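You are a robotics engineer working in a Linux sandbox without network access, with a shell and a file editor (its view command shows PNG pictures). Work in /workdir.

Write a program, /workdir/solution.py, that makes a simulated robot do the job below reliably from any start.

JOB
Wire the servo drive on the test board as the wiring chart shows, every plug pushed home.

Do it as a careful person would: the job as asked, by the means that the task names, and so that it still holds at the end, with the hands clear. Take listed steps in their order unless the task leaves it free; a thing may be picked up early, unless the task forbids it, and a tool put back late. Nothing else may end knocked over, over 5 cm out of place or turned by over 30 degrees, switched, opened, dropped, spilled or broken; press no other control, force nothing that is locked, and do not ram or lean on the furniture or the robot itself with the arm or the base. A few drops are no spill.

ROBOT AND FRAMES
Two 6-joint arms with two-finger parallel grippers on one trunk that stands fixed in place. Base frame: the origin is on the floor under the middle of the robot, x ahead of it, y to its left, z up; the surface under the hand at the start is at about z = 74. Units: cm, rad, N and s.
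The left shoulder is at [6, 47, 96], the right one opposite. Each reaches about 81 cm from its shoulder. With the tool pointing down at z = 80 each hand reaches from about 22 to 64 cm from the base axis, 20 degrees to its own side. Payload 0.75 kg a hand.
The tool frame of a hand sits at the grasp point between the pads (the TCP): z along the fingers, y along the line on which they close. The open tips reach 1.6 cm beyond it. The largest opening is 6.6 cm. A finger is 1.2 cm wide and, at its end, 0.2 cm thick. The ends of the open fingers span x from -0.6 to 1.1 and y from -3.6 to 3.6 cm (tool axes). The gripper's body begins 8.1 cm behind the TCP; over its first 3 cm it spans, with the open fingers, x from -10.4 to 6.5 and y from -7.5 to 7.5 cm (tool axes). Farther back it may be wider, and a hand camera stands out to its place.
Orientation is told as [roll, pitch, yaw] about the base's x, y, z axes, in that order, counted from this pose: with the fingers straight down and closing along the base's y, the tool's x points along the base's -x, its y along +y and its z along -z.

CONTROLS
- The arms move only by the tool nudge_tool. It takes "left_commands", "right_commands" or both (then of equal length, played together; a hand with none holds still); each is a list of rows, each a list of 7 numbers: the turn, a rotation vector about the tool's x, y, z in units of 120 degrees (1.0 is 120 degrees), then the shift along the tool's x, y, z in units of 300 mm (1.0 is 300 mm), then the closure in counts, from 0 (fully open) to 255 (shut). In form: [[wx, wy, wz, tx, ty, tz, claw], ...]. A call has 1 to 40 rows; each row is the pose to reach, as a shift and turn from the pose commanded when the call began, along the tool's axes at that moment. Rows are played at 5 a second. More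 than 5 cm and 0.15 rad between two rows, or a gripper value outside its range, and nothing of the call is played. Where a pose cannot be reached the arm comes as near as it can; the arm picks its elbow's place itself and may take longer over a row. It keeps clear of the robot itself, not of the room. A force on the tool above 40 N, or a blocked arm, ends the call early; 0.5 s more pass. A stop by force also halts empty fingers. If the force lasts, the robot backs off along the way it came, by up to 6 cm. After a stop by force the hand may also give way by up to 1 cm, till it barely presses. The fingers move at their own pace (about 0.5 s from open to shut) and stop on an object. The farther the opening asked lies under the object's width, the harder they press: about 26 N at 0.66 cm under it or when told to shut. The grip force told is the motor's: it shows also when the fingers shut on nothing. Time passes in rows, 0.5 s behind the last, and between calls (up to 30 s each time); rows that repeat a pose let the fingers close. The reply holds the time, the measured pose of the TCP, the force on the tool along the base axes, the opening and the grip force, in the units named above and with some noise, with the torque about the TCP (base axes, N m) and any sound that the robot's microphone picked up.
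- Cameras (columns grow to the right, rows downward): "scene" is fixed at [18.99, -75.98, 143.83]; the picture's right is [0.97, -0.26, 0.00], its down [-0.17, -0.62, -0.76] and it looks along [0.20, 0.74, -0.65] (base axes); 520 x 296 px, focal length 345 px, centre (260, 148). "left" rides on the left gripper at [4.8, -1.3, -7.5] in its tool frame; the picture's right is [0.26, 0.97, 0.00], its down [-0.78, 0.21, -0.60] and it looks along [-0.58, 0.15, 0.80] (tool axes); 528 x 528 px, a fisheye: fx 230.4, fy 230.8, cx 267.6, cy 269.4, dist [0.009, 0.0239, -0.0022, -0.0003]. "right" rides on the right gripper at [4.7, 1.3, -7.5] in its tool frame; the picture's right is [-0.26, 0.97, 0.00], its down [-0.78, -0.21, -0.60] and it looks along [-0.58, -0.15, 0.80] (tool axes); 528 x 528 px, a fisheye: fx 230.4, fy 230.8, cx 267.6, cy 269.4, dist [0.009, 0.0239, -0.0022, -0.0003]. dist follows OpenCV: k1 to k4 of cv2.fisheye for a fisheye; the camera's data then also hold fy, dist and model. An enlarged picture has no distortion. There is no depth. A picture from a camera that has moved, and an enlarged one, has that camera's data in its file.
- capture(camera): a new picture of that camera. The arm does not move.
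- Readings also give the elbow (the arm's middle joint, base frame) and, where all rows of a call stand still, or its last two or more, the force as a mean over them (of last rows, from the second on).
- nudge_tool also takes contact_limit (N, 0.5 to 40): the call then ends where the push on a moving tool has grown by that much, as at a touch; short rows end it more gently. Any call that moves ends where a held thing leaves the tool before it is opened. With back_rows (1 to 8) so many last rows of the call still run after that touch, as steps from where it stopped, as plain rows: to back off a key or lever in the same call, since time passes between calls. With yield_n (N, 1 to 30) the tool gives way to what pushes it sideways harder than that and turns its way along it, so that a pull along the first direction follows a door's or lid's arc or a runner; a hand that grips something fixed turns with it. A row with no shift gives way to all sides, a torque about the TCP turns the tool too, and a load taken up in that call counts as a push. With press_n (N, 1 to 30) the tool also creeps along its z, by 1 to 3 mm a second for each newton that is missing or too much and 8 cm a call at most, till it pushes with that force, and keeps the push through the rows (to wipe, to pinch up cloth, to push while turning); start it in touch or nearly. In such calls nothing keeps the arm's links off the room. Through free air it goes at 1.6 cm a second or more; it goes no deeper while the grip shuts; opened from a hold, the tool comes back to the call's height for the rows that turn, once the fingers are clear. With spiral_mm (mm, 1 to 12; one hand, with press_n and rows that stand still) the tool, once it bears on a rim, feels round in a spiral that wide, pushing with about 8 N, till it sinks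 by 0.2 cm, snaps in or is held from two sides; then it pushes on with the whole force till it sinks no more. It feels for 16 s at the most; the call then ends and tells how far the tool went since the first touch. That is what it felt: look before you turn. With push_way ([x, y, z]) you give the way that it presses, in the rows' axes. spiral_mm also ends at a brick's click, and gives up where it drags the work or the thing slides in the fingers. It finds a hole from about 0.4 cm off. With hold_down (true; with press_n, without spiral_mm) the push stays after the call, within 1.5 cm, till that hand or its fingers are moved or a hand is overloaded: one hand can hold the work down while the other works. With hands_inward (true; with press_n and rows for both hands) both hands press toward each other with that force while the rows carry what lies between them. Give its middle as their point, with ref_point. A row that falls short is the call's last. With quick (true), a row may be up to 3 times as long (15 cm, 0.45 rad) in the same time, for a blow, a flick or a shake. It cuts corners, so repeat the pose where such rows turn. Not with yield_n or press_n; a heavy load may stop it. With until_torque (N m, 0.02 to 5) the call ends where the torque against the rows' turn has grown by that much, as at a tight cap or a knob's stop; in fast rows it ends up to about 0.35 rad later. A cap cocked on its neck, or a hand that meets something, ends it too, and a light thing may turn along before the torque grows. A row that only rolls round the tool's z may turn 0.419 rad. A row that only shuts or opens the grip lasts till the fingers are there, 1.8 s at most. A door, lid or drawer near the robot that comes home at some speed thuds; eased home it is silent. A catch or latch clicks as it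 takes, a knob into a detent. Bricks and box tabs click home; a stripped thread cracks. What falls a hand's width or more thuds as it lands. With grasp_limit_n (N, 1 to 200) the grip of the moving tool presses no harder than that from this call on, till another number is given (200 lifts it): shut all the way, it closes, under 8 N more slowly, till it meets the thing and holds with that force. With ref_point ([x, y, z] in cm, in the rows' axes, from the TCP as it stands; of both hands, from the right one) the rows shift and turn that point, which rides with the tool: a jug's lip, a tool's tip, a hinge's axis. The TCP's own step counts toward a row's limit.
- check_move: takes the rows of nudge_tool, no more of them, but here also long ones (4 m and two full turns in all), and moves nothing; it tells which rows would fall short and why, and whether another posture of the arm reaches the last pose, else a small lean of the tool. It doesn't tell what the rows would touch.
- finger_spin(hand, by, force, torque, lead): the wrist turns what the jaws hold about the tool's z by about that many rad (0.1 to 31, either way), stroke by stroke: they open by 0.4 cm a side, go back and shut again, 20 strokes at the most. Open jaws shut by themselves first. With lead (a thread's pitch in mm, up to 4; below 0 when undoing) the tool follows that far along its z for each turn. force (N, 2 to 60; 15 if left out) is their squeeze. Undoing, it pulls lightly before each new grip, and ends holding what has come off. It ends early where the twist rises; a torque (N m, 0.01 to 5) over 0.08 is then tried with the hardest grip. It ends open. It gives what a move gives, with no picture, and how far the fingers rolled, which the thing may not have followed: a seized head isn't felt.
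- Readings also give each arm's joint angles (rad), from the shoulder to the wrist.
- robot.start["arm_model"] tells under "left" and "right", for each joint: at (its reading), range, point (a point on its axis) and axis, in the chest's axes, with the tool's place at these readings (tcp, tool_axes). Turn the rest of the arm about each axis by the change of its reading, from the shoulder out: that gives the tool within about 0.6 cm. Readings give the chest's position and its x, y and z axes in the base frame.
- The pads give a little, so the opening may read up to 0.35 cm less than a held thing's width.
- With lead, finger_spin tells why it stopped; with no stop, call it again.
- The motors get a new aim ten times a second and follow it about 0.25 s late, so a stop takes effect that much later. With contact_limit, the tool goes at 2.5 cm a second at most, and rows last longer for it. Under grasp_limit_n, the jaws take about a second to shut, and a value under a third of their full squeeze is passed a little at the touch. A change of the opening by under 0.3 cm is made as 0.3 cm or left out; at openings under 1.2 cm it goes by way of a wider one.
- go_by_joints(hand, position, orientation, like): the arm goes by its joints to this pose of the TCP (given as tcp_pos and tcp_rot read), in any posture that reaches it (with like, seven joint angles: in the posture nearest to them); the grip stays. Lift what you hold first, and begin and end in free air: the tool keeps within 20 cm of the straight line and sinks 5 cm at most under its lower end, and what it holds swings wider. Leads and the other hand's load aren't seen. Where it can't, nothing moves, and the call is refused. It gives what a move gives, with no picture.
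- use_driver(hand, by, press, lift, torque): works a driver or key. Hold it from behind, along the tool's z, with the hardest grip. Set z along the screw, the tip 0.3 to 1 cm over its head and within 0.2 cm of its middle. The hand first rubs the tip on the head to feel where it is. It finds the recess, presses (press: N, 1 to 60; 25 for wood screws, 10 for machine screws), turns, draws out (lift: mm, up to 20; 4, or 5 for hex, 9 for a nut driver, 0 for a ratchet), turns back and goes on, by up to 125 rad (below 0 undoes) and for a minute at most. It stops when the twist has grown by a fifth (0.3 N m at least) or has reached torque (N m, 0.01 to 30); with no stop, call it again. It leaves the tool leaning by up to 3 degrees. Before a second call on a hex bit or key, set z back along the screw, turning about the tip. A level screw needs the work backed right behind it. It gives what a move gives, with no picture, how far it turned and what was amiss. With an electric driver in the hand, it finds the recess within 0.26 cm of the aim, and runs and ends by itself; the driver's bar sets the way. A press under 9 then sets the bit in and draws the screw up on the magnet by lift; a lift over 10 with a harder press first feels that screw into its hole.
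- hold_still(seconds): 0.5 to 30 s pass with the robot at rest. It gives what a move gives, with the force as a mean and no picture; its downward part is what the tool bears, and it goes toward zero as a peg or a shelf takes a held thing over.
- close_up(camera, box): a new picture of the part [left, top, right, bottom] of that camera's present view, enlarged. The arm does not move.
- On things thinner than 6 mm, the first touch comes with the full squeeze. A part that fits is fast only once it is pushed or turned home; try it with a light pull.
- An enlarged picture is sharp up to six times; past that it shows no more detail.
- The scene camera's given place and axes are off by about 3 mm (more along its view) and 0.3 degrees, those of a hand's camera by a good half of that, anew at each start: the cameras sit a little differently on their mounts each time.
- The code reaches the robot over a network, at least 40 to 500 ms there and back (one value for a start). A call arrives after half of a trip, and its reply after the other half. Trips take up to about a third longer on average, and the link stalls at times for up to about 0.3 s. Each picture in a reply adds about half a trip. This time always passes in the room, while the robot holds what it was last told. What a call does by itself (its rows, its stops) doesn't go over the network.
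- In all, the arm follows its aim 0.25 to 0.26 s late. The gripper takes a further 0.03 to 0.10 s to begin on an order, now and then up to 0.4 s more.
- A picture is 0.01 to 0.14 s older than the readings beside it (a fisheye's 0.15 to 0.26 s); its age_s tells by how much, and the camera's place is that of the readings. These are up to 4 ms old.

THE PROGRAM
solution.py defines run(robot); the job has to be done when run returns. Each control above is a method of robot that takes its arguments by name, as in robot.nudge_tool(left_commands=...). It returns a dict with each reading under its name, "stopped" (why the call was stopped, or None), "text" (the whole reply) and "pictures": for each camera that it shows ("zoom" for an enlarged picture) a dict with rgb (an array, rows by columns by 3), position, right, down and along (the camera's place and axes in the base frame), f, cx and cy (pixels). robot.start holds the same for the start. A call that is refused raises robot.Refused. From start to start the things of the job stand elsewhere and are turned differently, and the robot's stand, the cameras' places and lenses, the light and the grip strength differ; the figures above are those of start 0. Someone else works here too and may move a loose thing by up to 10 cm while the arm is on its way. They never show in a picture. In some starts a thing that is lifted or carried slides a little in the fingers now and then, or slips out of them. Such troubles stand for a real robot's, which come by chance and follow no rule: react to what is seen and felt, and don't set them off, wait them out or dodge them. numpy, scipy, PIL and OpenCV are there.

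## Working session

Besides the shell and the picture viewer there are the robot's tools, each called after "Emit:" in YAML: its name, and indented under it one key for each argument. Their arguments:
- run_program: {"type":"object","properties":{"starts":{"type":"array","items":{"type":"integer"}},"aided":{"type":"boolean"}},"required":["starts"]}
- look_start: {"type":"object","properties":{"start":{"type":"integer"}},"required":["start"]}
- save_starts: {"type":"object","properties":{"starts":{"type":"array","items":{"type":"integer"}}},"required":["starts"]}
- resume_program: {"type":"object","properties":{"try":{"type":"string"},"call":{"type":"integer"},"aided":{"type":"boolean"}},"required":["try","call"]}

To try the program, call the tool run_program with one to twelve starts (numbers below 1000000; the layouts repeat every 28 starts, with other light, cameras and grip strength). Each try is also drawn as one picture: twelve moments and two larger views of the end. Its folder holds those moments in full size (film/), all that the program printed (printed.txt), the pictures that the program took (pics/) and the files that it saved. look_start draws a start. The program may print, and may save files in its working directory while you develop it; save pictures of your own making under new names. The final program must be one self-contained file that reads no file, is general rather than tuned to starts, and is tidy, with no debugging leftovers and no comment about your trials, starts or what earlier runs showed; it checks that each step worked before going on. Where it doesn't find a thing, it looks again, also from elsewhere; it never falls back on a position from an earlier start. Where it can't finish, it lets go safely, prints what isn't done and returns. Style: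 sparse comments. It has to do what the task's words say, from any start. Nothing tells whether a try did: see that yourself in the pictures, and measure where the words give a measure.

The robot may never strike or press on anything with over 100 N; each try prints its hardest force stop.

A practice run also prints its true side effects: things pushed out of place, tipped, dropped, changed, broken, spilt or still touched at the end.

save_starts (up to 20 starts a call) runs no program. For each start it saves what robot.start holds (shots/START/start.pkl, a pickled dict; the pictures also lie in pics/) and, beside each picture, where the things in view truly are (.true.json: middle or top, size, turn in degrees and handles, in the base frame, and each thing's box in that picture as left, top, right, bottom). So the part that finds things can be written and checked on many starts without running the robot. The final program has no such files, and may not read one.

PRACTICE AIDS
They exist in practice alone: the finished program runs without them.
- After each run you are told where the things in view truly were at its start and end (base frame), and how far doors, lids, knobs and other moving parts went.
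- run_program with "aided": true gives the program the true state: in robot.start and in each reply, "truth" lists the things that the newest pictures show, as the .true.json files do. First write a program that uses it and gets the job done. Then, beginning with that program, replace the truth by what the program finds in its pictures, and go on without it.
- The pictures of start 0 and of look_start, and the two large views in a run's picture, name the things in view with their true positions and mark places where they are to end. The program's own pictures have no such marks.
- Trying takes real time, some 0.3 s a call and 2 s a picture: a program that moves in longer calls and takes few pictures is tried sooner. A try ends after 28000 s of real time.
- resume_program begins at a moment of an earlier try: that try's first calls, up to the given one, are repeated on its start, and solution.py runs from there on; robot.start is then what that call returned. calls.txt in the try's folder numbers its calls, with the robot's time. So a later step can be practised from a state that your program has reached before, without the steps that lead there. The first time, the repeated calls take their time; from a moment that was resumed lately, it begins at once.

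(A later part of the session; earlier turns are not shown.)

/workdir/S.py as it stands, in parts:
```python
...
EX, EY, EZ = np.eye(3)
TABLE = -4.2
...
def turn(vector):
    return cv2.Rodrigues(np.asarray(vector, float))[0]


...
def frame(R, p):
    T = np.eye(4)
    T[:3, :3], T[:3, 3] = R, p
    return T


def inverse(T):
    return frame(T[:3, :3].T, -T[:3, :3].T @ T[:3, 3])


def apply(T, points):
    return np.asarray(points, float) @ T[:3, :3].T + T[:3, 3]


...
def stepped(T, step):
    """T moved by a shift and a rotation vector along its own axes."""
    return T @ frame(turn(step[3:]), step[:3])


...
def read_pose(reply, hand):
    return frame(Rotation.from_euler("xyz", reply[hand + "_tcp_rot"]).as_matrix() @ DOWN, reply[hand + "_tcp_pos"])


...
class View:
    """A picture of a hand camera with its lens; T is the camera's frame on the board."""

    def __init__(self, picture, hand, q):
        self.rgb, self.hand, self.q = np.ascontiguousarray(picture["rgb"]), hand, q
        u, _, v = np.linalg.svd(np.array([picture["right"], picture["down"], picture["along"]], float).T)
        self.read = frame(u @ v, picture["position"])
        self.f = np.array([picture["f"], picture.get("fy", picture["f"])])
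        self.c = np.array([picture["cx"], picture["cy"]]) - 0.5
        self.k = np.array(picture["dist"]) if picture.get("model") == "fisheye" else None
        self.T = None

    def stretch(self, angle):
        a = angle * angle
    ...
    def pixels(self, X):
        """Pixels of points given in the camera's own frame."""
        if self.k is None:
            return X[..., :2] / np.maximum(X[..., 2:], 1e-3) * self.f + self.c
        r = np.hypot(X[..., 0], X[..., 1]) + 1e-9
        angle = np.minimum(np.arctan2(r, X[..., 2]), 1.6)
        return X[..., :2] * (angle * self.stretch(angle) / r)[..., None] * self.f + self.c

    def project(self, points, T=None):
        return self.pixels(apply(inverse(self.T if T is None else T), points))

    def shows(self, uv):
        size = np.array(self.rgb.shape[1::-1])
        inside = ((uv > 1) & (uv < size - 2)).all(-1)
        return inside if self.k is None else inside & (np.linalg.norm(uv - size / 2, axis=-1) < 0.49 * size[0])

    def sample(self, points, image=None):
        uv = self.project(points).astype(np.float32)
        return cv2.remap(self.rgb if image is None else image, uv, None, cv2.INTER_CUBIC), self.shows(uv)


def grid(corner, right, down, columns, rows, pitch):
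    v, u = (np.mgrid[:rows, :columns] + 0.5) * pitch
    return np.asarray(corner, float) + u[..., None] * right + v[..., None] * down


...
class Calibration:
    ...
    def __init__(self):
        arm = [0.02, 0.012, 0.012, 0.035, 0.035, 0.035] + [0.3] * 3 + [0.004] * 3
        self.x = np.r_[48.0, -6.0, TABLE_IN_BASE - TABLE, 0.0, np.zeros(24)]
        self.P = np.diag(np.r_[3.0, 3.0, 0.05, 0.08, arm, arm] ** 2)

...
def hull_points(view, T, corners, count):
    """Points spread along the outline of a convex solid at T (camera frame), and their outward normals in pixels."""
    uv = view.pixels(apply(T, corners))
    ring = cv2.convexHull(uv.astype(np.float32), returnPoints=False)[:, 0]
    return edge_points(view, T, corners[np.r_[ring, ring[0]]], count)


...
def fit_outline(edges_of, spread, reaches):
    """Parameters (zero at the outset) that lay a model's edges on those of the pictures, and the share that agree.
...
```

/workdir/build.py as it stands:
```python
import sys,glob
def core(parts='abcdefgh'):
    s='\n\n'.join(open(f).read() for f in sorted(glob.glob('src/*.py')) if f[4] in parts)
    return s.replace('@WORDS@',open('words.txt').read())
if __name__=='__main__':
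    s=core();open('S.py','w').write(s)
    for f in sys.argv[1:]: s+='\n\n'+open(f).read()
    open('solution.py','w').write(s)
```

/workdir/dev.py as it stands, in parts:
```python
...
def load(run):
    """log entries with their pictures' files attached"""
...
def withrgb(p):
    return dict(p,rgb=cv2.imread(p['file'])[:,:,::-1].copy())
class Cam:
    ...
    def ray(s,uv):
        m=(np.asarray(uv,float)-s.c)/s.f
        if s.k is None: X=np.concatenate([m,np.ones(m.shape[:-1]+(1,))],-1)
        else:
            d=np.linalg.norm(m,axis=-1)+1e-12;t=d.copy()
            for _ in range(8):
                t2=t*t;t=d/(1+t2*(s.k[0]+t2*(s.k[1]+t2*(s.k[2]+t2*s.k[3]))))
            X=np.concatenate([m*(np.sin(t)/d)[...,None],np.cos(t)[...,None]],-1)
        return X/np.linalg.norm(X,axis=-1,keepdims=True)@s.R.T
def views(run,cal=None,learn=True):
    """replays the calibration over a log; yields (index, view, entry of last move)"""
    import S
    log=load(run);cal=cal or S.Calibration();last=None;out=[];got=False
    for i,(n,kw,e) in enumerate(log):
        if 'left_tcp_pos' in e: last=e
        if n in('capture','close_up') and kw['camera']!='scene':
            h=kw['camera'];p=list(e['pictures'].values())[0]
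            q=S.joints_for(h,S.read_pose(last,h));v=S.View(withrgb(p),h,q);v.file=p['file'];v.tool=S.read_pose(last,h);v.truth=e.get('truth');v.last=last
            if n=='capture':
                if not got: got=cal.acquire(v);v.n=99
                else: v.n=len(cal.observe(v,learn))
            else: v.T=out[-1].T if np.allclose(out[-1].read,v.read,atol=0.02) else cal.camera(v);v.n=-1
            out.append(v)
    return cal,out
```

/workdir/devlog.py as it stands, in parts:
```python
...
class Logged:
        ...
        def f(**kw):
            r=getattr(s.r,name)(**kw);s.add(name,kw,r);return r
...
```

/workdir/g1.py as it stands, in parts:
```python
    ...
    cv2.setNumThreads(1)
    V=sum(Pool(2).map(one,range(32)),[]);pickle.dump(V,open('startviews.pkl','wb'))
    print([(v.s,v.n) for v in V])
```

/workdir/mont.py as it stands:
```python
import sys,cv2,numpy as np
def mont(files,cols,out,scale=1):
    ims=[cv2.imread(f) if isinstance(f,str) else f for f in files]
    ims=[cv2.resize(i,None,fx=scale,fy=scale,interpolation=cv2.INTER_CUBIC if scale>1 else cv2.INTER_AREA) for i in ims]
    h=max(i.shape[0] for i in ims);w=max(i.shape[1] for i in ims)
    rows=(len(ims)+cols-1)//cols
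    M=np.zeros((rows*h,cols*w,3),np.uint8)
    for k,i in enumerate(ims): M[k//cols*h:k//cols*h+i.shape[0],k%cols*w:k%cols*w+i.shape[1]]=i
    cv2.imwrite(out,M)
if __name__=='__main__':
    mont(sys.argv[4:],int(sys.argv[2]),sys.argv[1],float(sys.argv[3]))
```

View /workdir/v/a.png

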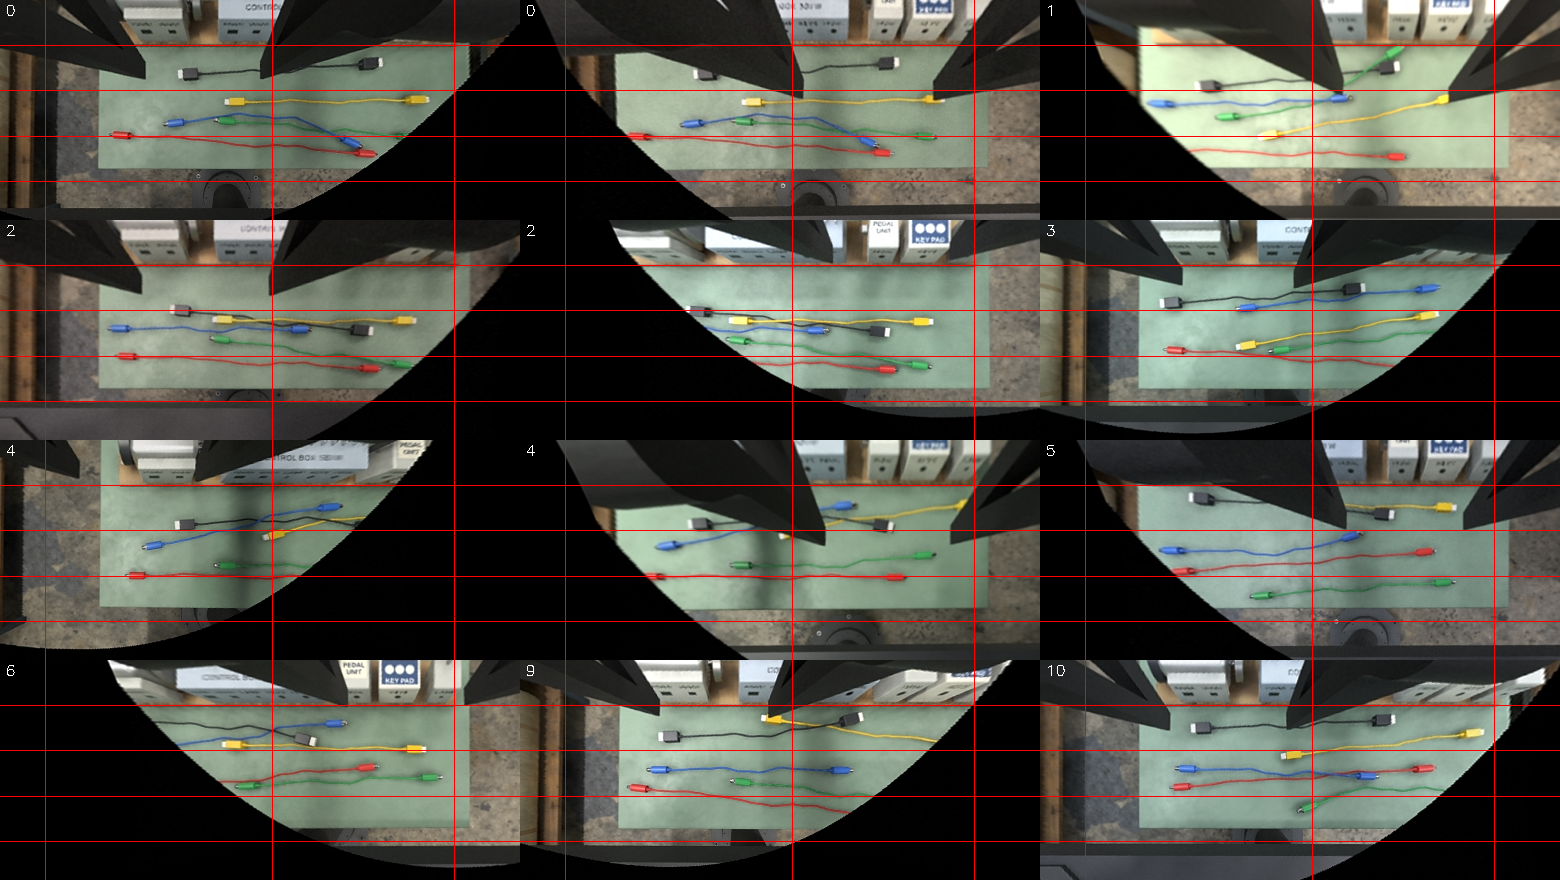

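```bash
cd /workdir && cat > src/d_plugs.py <<'E'
# ---------------------------------------------------------------- plugs

BODY, TIP = 3.2, 1.0
# Width and height, or the diameter, of each plug's body and of its tip.
SHAPES = {"black": ((2.2, 1.5), (1.8, 0.85)), "yellow": ((1.6, 1.4), (1.2, 0.65)),
          "blue": ((1.6,), (0.95,)), "green": ((1.6,), (0.95,)), "red": ((1.6,), (0.55,))}
TABLE_RGB = np.array([125.0, 145.0, 120.0])
TABLE_AREA = grid((-1.0, 38.0, TABLE), -EY, -EX, 162, 51, 0.5)


def prism(size, rear, front, bevel):
    """Corners of a box or cylinder along x, with bevelled edges."""
    if len(size) == 1:
        circle = np.stack([f(np.arange(20) * np.pi / 10) for f in (np.cos, np.sin)], -1)
        ends, middle = circle * (size[0] / 2 - bevel), circle * size[0] / 2
    else:
        square, half = np.array([[1, 1], [1, -1], [-1, -1], [-1, 1]]), np.array(size) / 2
        ends, middle = square * (half - bevel), np.r_[square * (half - [bevel, 0]), square * (half - [0, bevel])]
    return np.array([(x, *p) for x, ring in ((rear, ends), (rear + bevel, middle), (front - bevel, middle), (front, ends))
                     for p in ring])


BODIES = {colour: prism(body, -BODY / 2, BODY / 2, 0.06 * len(body)) for colour, (body, _) in SHAPES.items()}
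TIPS = {colour: prism(tip, BODY / 2, BODY / 2 + TIP, 0.03) for colour, (_, tip) in SHAPES.items()}


def ramp(value, low, high):
    return np.clip((value - low) / (high - low), 0, 1).astype(np.float32)


def table_gains(view):
    """Colour gains that give the table its standard colour; None if too little of it shows."""
    rgb, inside = view.sample(TABLE_AREA)
    seen = rgb[inside & view.past_fingers(TABLE_AREA)].astype(float) + 1
    if len(seen) < 300:
        return None
    return TABLE_RGB / np.median(seen / seen[:, 1:2], axis=0) / np.percentile(seen[:, 1], 60)


def colour_maps(rgb, gains):
    """For each colour, how much every pixel looks like it (0 to 1)."""
    r, g, b = np.moveaxis(cv2.GaussianBlur(rgb * gains.astype(np.float32), (0, 0), 0.6), -1, 0)
    total = r + g + b + 20
    tint = cv2.GaussianBlur((g - (r + b) / 2) / total, (0, 0), 0.8)
    spread = (np.maximum(np.maximum(r, g), b) - np.minimum(np.minimum(r, g), b)) / total
    return {"red": ramp((r - np.maximum(g, b)) / total, 0.0, 0.36),
            "yellow": ramp((np.minimum(r, g) - b) / total, 0.03, 0.25) * ramp(g, 40, 90),
            "green": ramp((g - np.maximum(r, b)) / total, 0.06, 0.22),
            "blue": ramp((b - np.maximum(r, g)) / total, -0.03, 0.22),
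            "black": ramp(g, 125, 70) * ramp(tint, 0.065, 0.02) * ramp(spread, 0.2, 0.1),
            "white": ramp((r - g) / total, -0.04, -0.01) * ramp(g, 70, 120) * ramp(spread, 0.14, 0.07)}


def fit_plug(view, colour, T, spread, reach, with_tip=False):
    """Refines a plug's pose on the board from its outline; also returns the share of it that agrees."""
    start = inverse(view.T) @ T
    free = np.flatnonzero(spread)

    def place(x):
        step = np.zeros(6)
        step[free] = x
        return stepped(start, step)

    def edges_of(x):
        here = place(x)
        points, normals = hull_points(view, here, BODIES[colour], 64)
        boot = view.pixels(apply(here, prism((0.85,), -BODY / 2 - 3, -BODY / 2, 0)))
        keep = ~within(view.pixels(apply(here, points)), boot)
        groups = [(view, view.maps[colour], place, points[keep], normals[keep])]
        if with_tip:
            points, normals = hull_points(view, here, TIPS[colour], 48)
            keep = ~within(view.pixels(apply(here, points)), view.pixels(apply(here, BODIES[colour])))
            if keep.sum() > 3:
                groups.append((view, view.maps["white"], place, points[keep], normals[keep]))
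        return groups

    x, agreement = fit_outline(edges_of, np.asarray(spread)[free], np.repeat(np.geomspace(reach, 0.07, 5), 2))
    return view.T @ place(x), agreement


def within(uv, corners):
    outline = cv2.convexHull(corners.astype(np.float32))
    return np.array([cv2.pointPolygonTest(outline, (float(u), float(v)), False) >= 0 for u, v in uv])


def lying(colour, x, y, yaw):
    return frame(turn(EZ * yaw), [x, y, TABLE + SHAPES[colour][0][-1] / 2])


def patch(xs, ys):
    return np.array([(x, y, 0.0) for x in xs for y in ys])


def plug_scores(view, colour, poses):
    """How well a plug at each pose explains the colours: on its body and boot, and not round it."""
    half = SHAPES[colour][0][0] / 2

    def mean(image, points):
        uv = view.project(np.einsum("nij,kj->nki", poses[:, :3, :3], points) + poses[:, None, :3, 3])
        return cv2.remap(image, uv.astype(np.float32), None, cv2.INTER_LINEAR).mean(1)

    own, top = view.maps[colour], 0.35 * EZ
    body = mean(own, patch(np.linspace(-1.3, 1.3, 7), np.array([-1, 0, 1]) * (half - 0.25)))
    boot = mean(own, patch([-2.0, -2.4, -2.9], [0]))
    flanks = mean(own, patch([-1.2, 0, 1.2], [-half - 0.8, half + 0.8]))
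    behind = mean(own, patch([-2.6, -3.1], [-0.8, 0.8]))
    tip = patch([2.2, 2.5], [-0.35, 0, 0.35]) + top * (len(SHAPES[colour][0]) - 1)
    score = body + 0.3 * (boot - 1) - 0.5 * flanks - 0.3 * behind - 0.4 * mean(own, tip)
    if len(SHAPES[colour][0]) == 2:
        score += (0.5 if colour == "black" else 0.2) * (mean(view.maps["white"], tip) - 0.8)
    return score


def find_plugs(view, colour):
    """Plugs of this colour that lie on the table: score and pose, the best first."""
    pitch = 0.2
    area = grid((0.0, 39.0, TABLE + 0.8), -EY, -EX, 415, 140, pitch)
    own, inside = view.sample(area, view.maps[colour])
    usable = inside & view.past_fingers(area) & (np.linalg.norm(area - view.T[:3, 3], axis=-1) < 1.7 * (view.T[2, 3] - TABLE))
    disc = cv2.getStructuringElement(cv2.MORPH_ELLIPSE, (9, 9)).astype(np.float32)
    thick = cv2.filter2D(np.clip(own, 0, 1) * usable, -1, disc / disc.sum())
    found = []
    for _ in range(6):
        _, best, _, (u, v) = cv2.minMaxLoc(thick)
        if best < 0.42:
            break
        cv2.circle(thick, (u, v), 13, 0, -1)
        x, y, _ = area[v, u]
        poses = np.array([stepped(lying(colour, x, y, yaw), [along, across, 0, 0, 0, 0])
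                          for yaw in np.arange(32) * np.pi / 16
                          for along in np.arange(-1.2, 1.3, 0.3) for across in (-0.3, 0, 0.3)])
        T = poses[np.argmax(plug_scores(view, colour, poses))]
        T, agreement = fit_plug(view, colour, T, [0.4, 0.4, 0.08, 0, 0, 0.2], 0.4)
        score = plug_scores(view, colour, T[None])[0] + 0.5 * (agreement - 0.7)
        ends = apply(T, patch([-2.6, 2.6], [-1, 1]))
        if score > 0.3 and (view.shows(view.project(ends)) & view.past_fingers(ends)).all():
            found.append((score, T))
    return distinct(found)


def distinct(found):
    kept = []
    for score, T in sorted(found, key=lambda item: -item[0]):
        if all(np.linalg.norm(T[:2, 3] - other[:2, 3]) > 1.5 for _, other in kept):
            kept.append((score, T))
    return kept
E
python3 - <<'E'
s=open('/workdir/src/a_core.py').read()
s=s.replace('''    def __init__(self, picture, hand, q):
        self.rgb, self.hand, self.q = np.ascontiguousarray(picture["rgb"]), hand, q
''','''    def __init__(self, picture, hand, q, tool=None, opening=0.0):
        self.rgb, self.hand, self.q, self.opening = np.ascontiguousarray(picture["rgb"]), hand, q, opening
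''').replace('''        self.T = None

    def stretch''','''        self.seat = None if tool is None else inverse(tool) @ self.read
        self.T = self.maps = None

    def stretch''').replace('''    def sample(self, points, image=None):''','''    def past_fingers(self, points):
        """Which points of the board frame the fingers leave in sight."""
        eye = self.seat[:3, 3]
        ray = apply(self.seat @ inverse(self.T), points) - eye
        at = eye + ray * (1.6 - eye[2]) / np.maximum(ray[..., 2:], 1e-3)
        return (at[..., 0] > 1.5) | ((np.abs(at[..., 1]) < self.opening / 2 - 0.5) & (at[..., 0] > -5))

    def sample(self, points, image=None):''')
open('/workdir/src/a_core.py','w').write(s)
s=open('/workdir/dev.py').read()
s=s.replace("v=S.View(withrgb(p),h,q);","v=S.View(withrgb(p),h,q,S.read_pose(last,h),last[h+'_gripper_width']);")
open('/workdir/dev.py','w').write(s)
E
python3 build.py; cat > g2.py <<'E'
from dev import *
from S import *
import time
V=[v for v in pickle.load(open('startviews.pkl','rb')) if v.n>=8];ims=[];t=time.time()
BGR=dict(black=(0,0,0),yellow=(0,255,255),blue=(255,100,0),green=(0,255,0),red=(0,0,255))
for v in V:
    v.seat=inverse(v.tool)@v.read;v.opening=6.6;g=table_gains(v);v.maps=colour_maps(v.rgb,g)
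    area=grid([3,41,TABLE+.8],-EY,-EX,520,195,0.165)
    im,ins=v.sample(area);im=np.clip(im*g,0,255).astype(np.uint8)[:,:,::-1].copy();im[~v.past_fingers(area)]//=2;row=[]
    for c in SHAPES:
        for sc,T in find_plugs(v,c):
            px=lambda p:tuple(int(a) for a in ((41-p[1])/.165,(3-p[0])/.165))
            cv2.polylines(im,[np.array([px(p) for p in apply(T,[[-1.6,1.4,0],[1.6,1.4,0],[3.2,0,0],[1.6,-1.4,0],[-1.6,-1.4,0]])])],True,BGR[c],1)
            cv2.putText(im,f'{sc:.2f}',px(T[:3,3]+[1.8,2,0]),0,0.35,(255,255,255));row.append(f'{c[:3]}{sc:.2f}')
    cv2.putText(im,f'{v.s}',(5,15),0,0.5,(255,255,255));ims.append(im)
print((time.time()-t)/len(V))
mont(ims[:18],3,'v/a.png');mont(ims[18:],3,'v/b.png')
E
python3 g2.py
```

```text
0.5036167953953599
```

View /workdir/v/a.png

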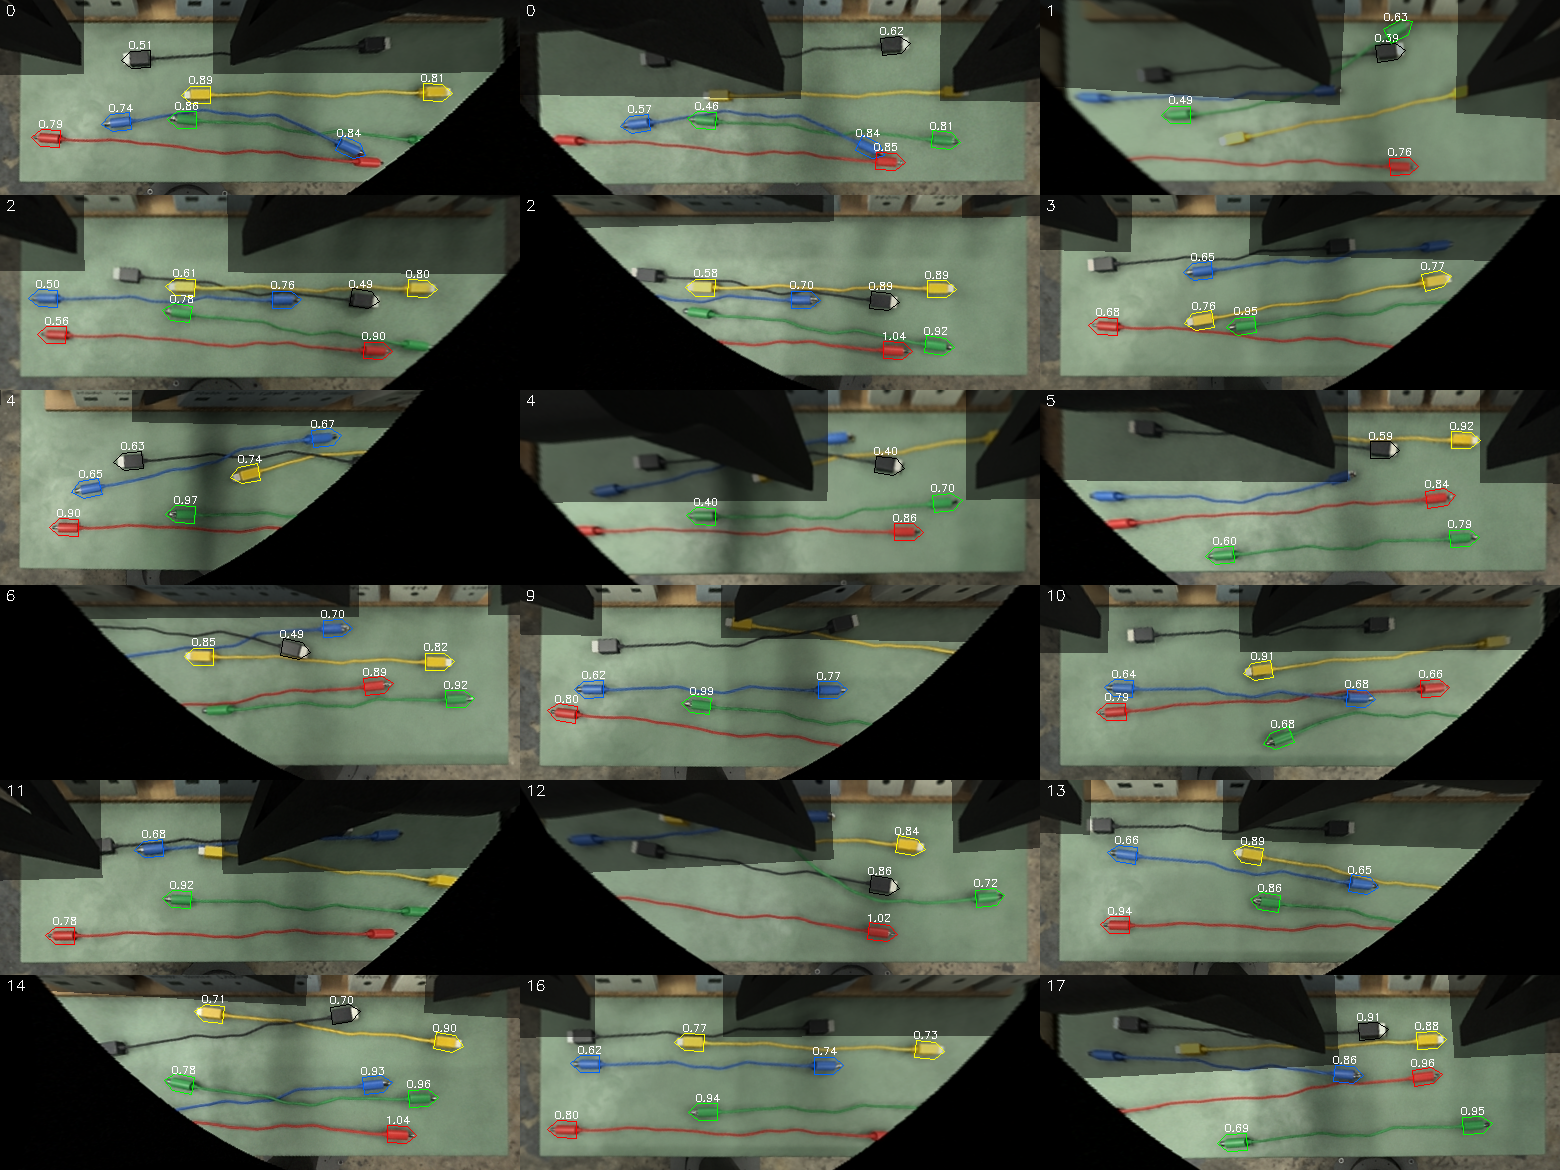

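```bash
cd /workdir && python3 - <<'E'
s=open('src/d_plugs.py').read()
a=s.index('    return {"red": ramp');b=s.index('def fit_plug')
s=s[:a]+'''    like = cv2.resize(ramp(np.abs(tint - 0.06), 0.035, 0.02) * ramp(spread, 0.16, 0.12) * ramp(g, 40, 80), (66, 66),
                      interpolation=cv2.INTER_AREA)
    small = cv2.resize(g, (66, 66), interpolation=cv2.INTER_AREA)
    level = cv2.GaussianBlur(like ** 2 * small, (0, 0), 3) + 0.002 * TABLE_RGB[1]
    light = g / cv2.resize(level / (cv2.GaussianBlur(like ** 2, (0, 0), 3) + 0.002), g.shape[::-1])
    return {"red": ramp((r - np.maximum(g, b)) / total, 0.0, 0.33),
            "yellow": ramp((np.minimum(r, g) - b) / total, 0.03, 0.22) * ramp(light, 0.3, 0.6),
            "green": ramp((g - np.maximum(r, b)) / total, 0.06, 0.21),
            "blue": ramp((b - np.maximum(r, g)) / total, -0.03, 0.2),
            "black": ramp(light, 0.9, 0.6) * ramp(tint, 0.06, 0.02) * ramp(spread, 0.2, 0.1),
            "white": ramp((r - g) / total, -0.04, -0.012) * ramp(light, 0.7, 0.95) * ramp(spread, 0.14, 0.07)}


'''+s[b:]
open('src/d_plugs.py','w').write(s)
E
python3 build.py; python3 g2.py
```

```text
0.5308446811907219
```

View /workdir/v/b.png

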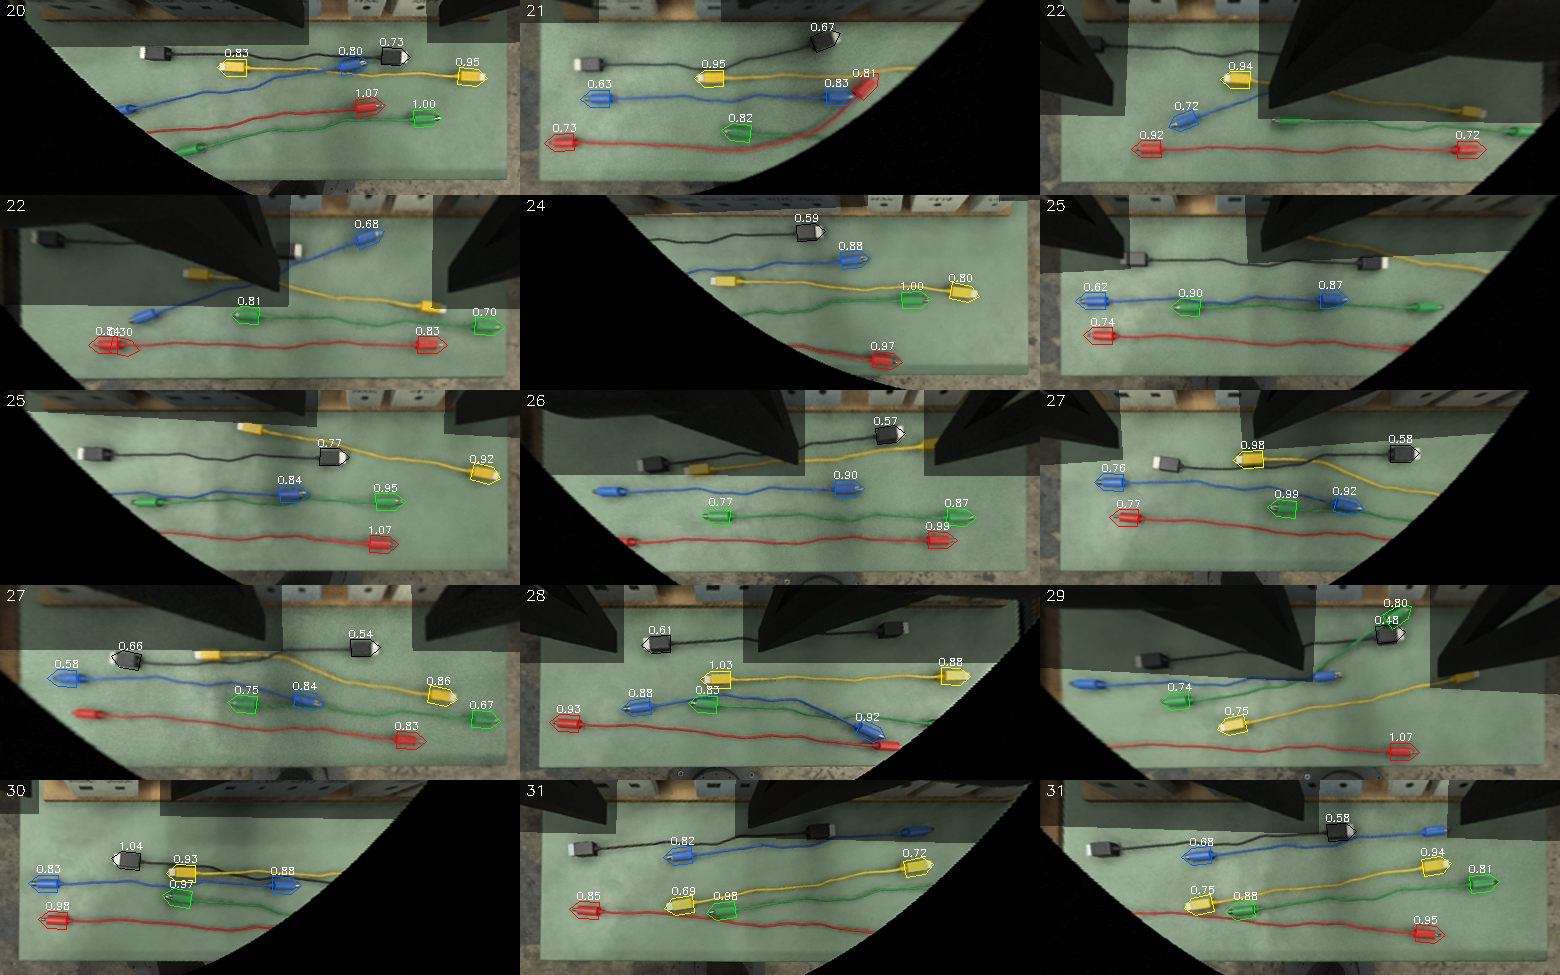

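```bash
cd /workdir && python3 - <<'E'
from dev import *
from S import *
V=[v for v in pickle.load(open('startviews.pkl','rb')) if v.n>=8];ims=[]
for v in [v for v in V if (v.s,v.hand) in [(21,'left'),(27,'left'),(31,'left'),(25,'right'),(1,'right'),(2,'left')]]:
    v.seat=inverse(v.tool)@v.read;v.opening=6.6;g=table_gains(v);v.maps=colour_maps(v.rgb,g)
    area=grid([3,41,TABLE+.8],-EY,-EX,520,160,0.1)
    ims+=[v.sample(area)[0][:,:,::-1]]+[cv2.cvtColor((np.clip(v.sample(area,v.maps[c])[0],0,1)*255).astype(np.uint8),cv2.COLOR_GRAY2BGR) for c in('black','white')]
mont(ims,3,'v/a.png')
E
```

```text
(no output)
```

View /workdir/v/a.png

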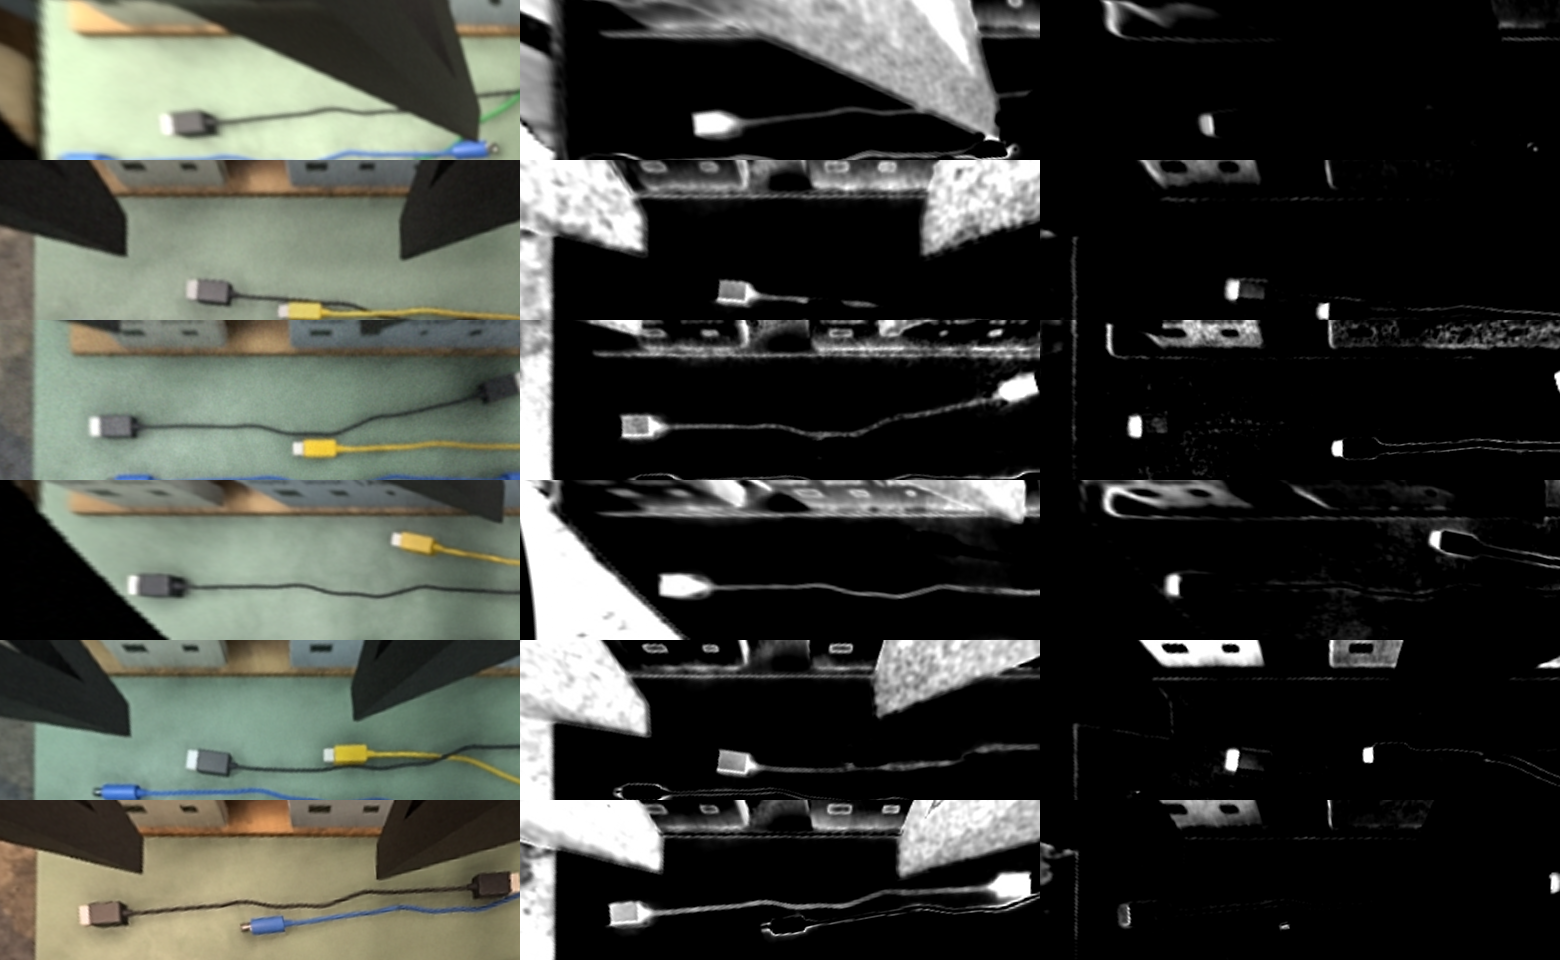

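```bash
cd /workdir && python3 - <<'E'
s=open('src/d_plugs.py').read()
s=s.replace("ramp(light, 0.9, 0.6)","ramp(light, 1.0, 0.72)").replace("ramp(light, 0.7, 0.95) * ramp(spread, 0.14, 0.07)","ramp(light, 0.8, 1.0) * ramp(spread, 0.18, 0.11)")
s=s.replace("grid((0.0, 39.0, TABLE + 0.8), -EY, -EX, 415, 140, pitch)","grid((-0.4, 37.8, TABLE + 0.8), -EY, -EX, 402, 130, pitch)").replace("for _ in range(6):","for _ in range(8):").replace("-1, disc / disc.sum())","-1, disc / disc.sum(), borderType=cv2.BORDER_CONSTANT)").replace("other[:2, 3]) > 1.5","other[:2, 3]) > 1.5 + 1.2 * (score < 0.55)")
open('src/d_plugs.py','w').write(s)
E
python3 build.py; python3 g2.py; python3 mont.py v/c.png 1 0.8 v/a.png v/b.png
```

```text
0.4720562949325099
```

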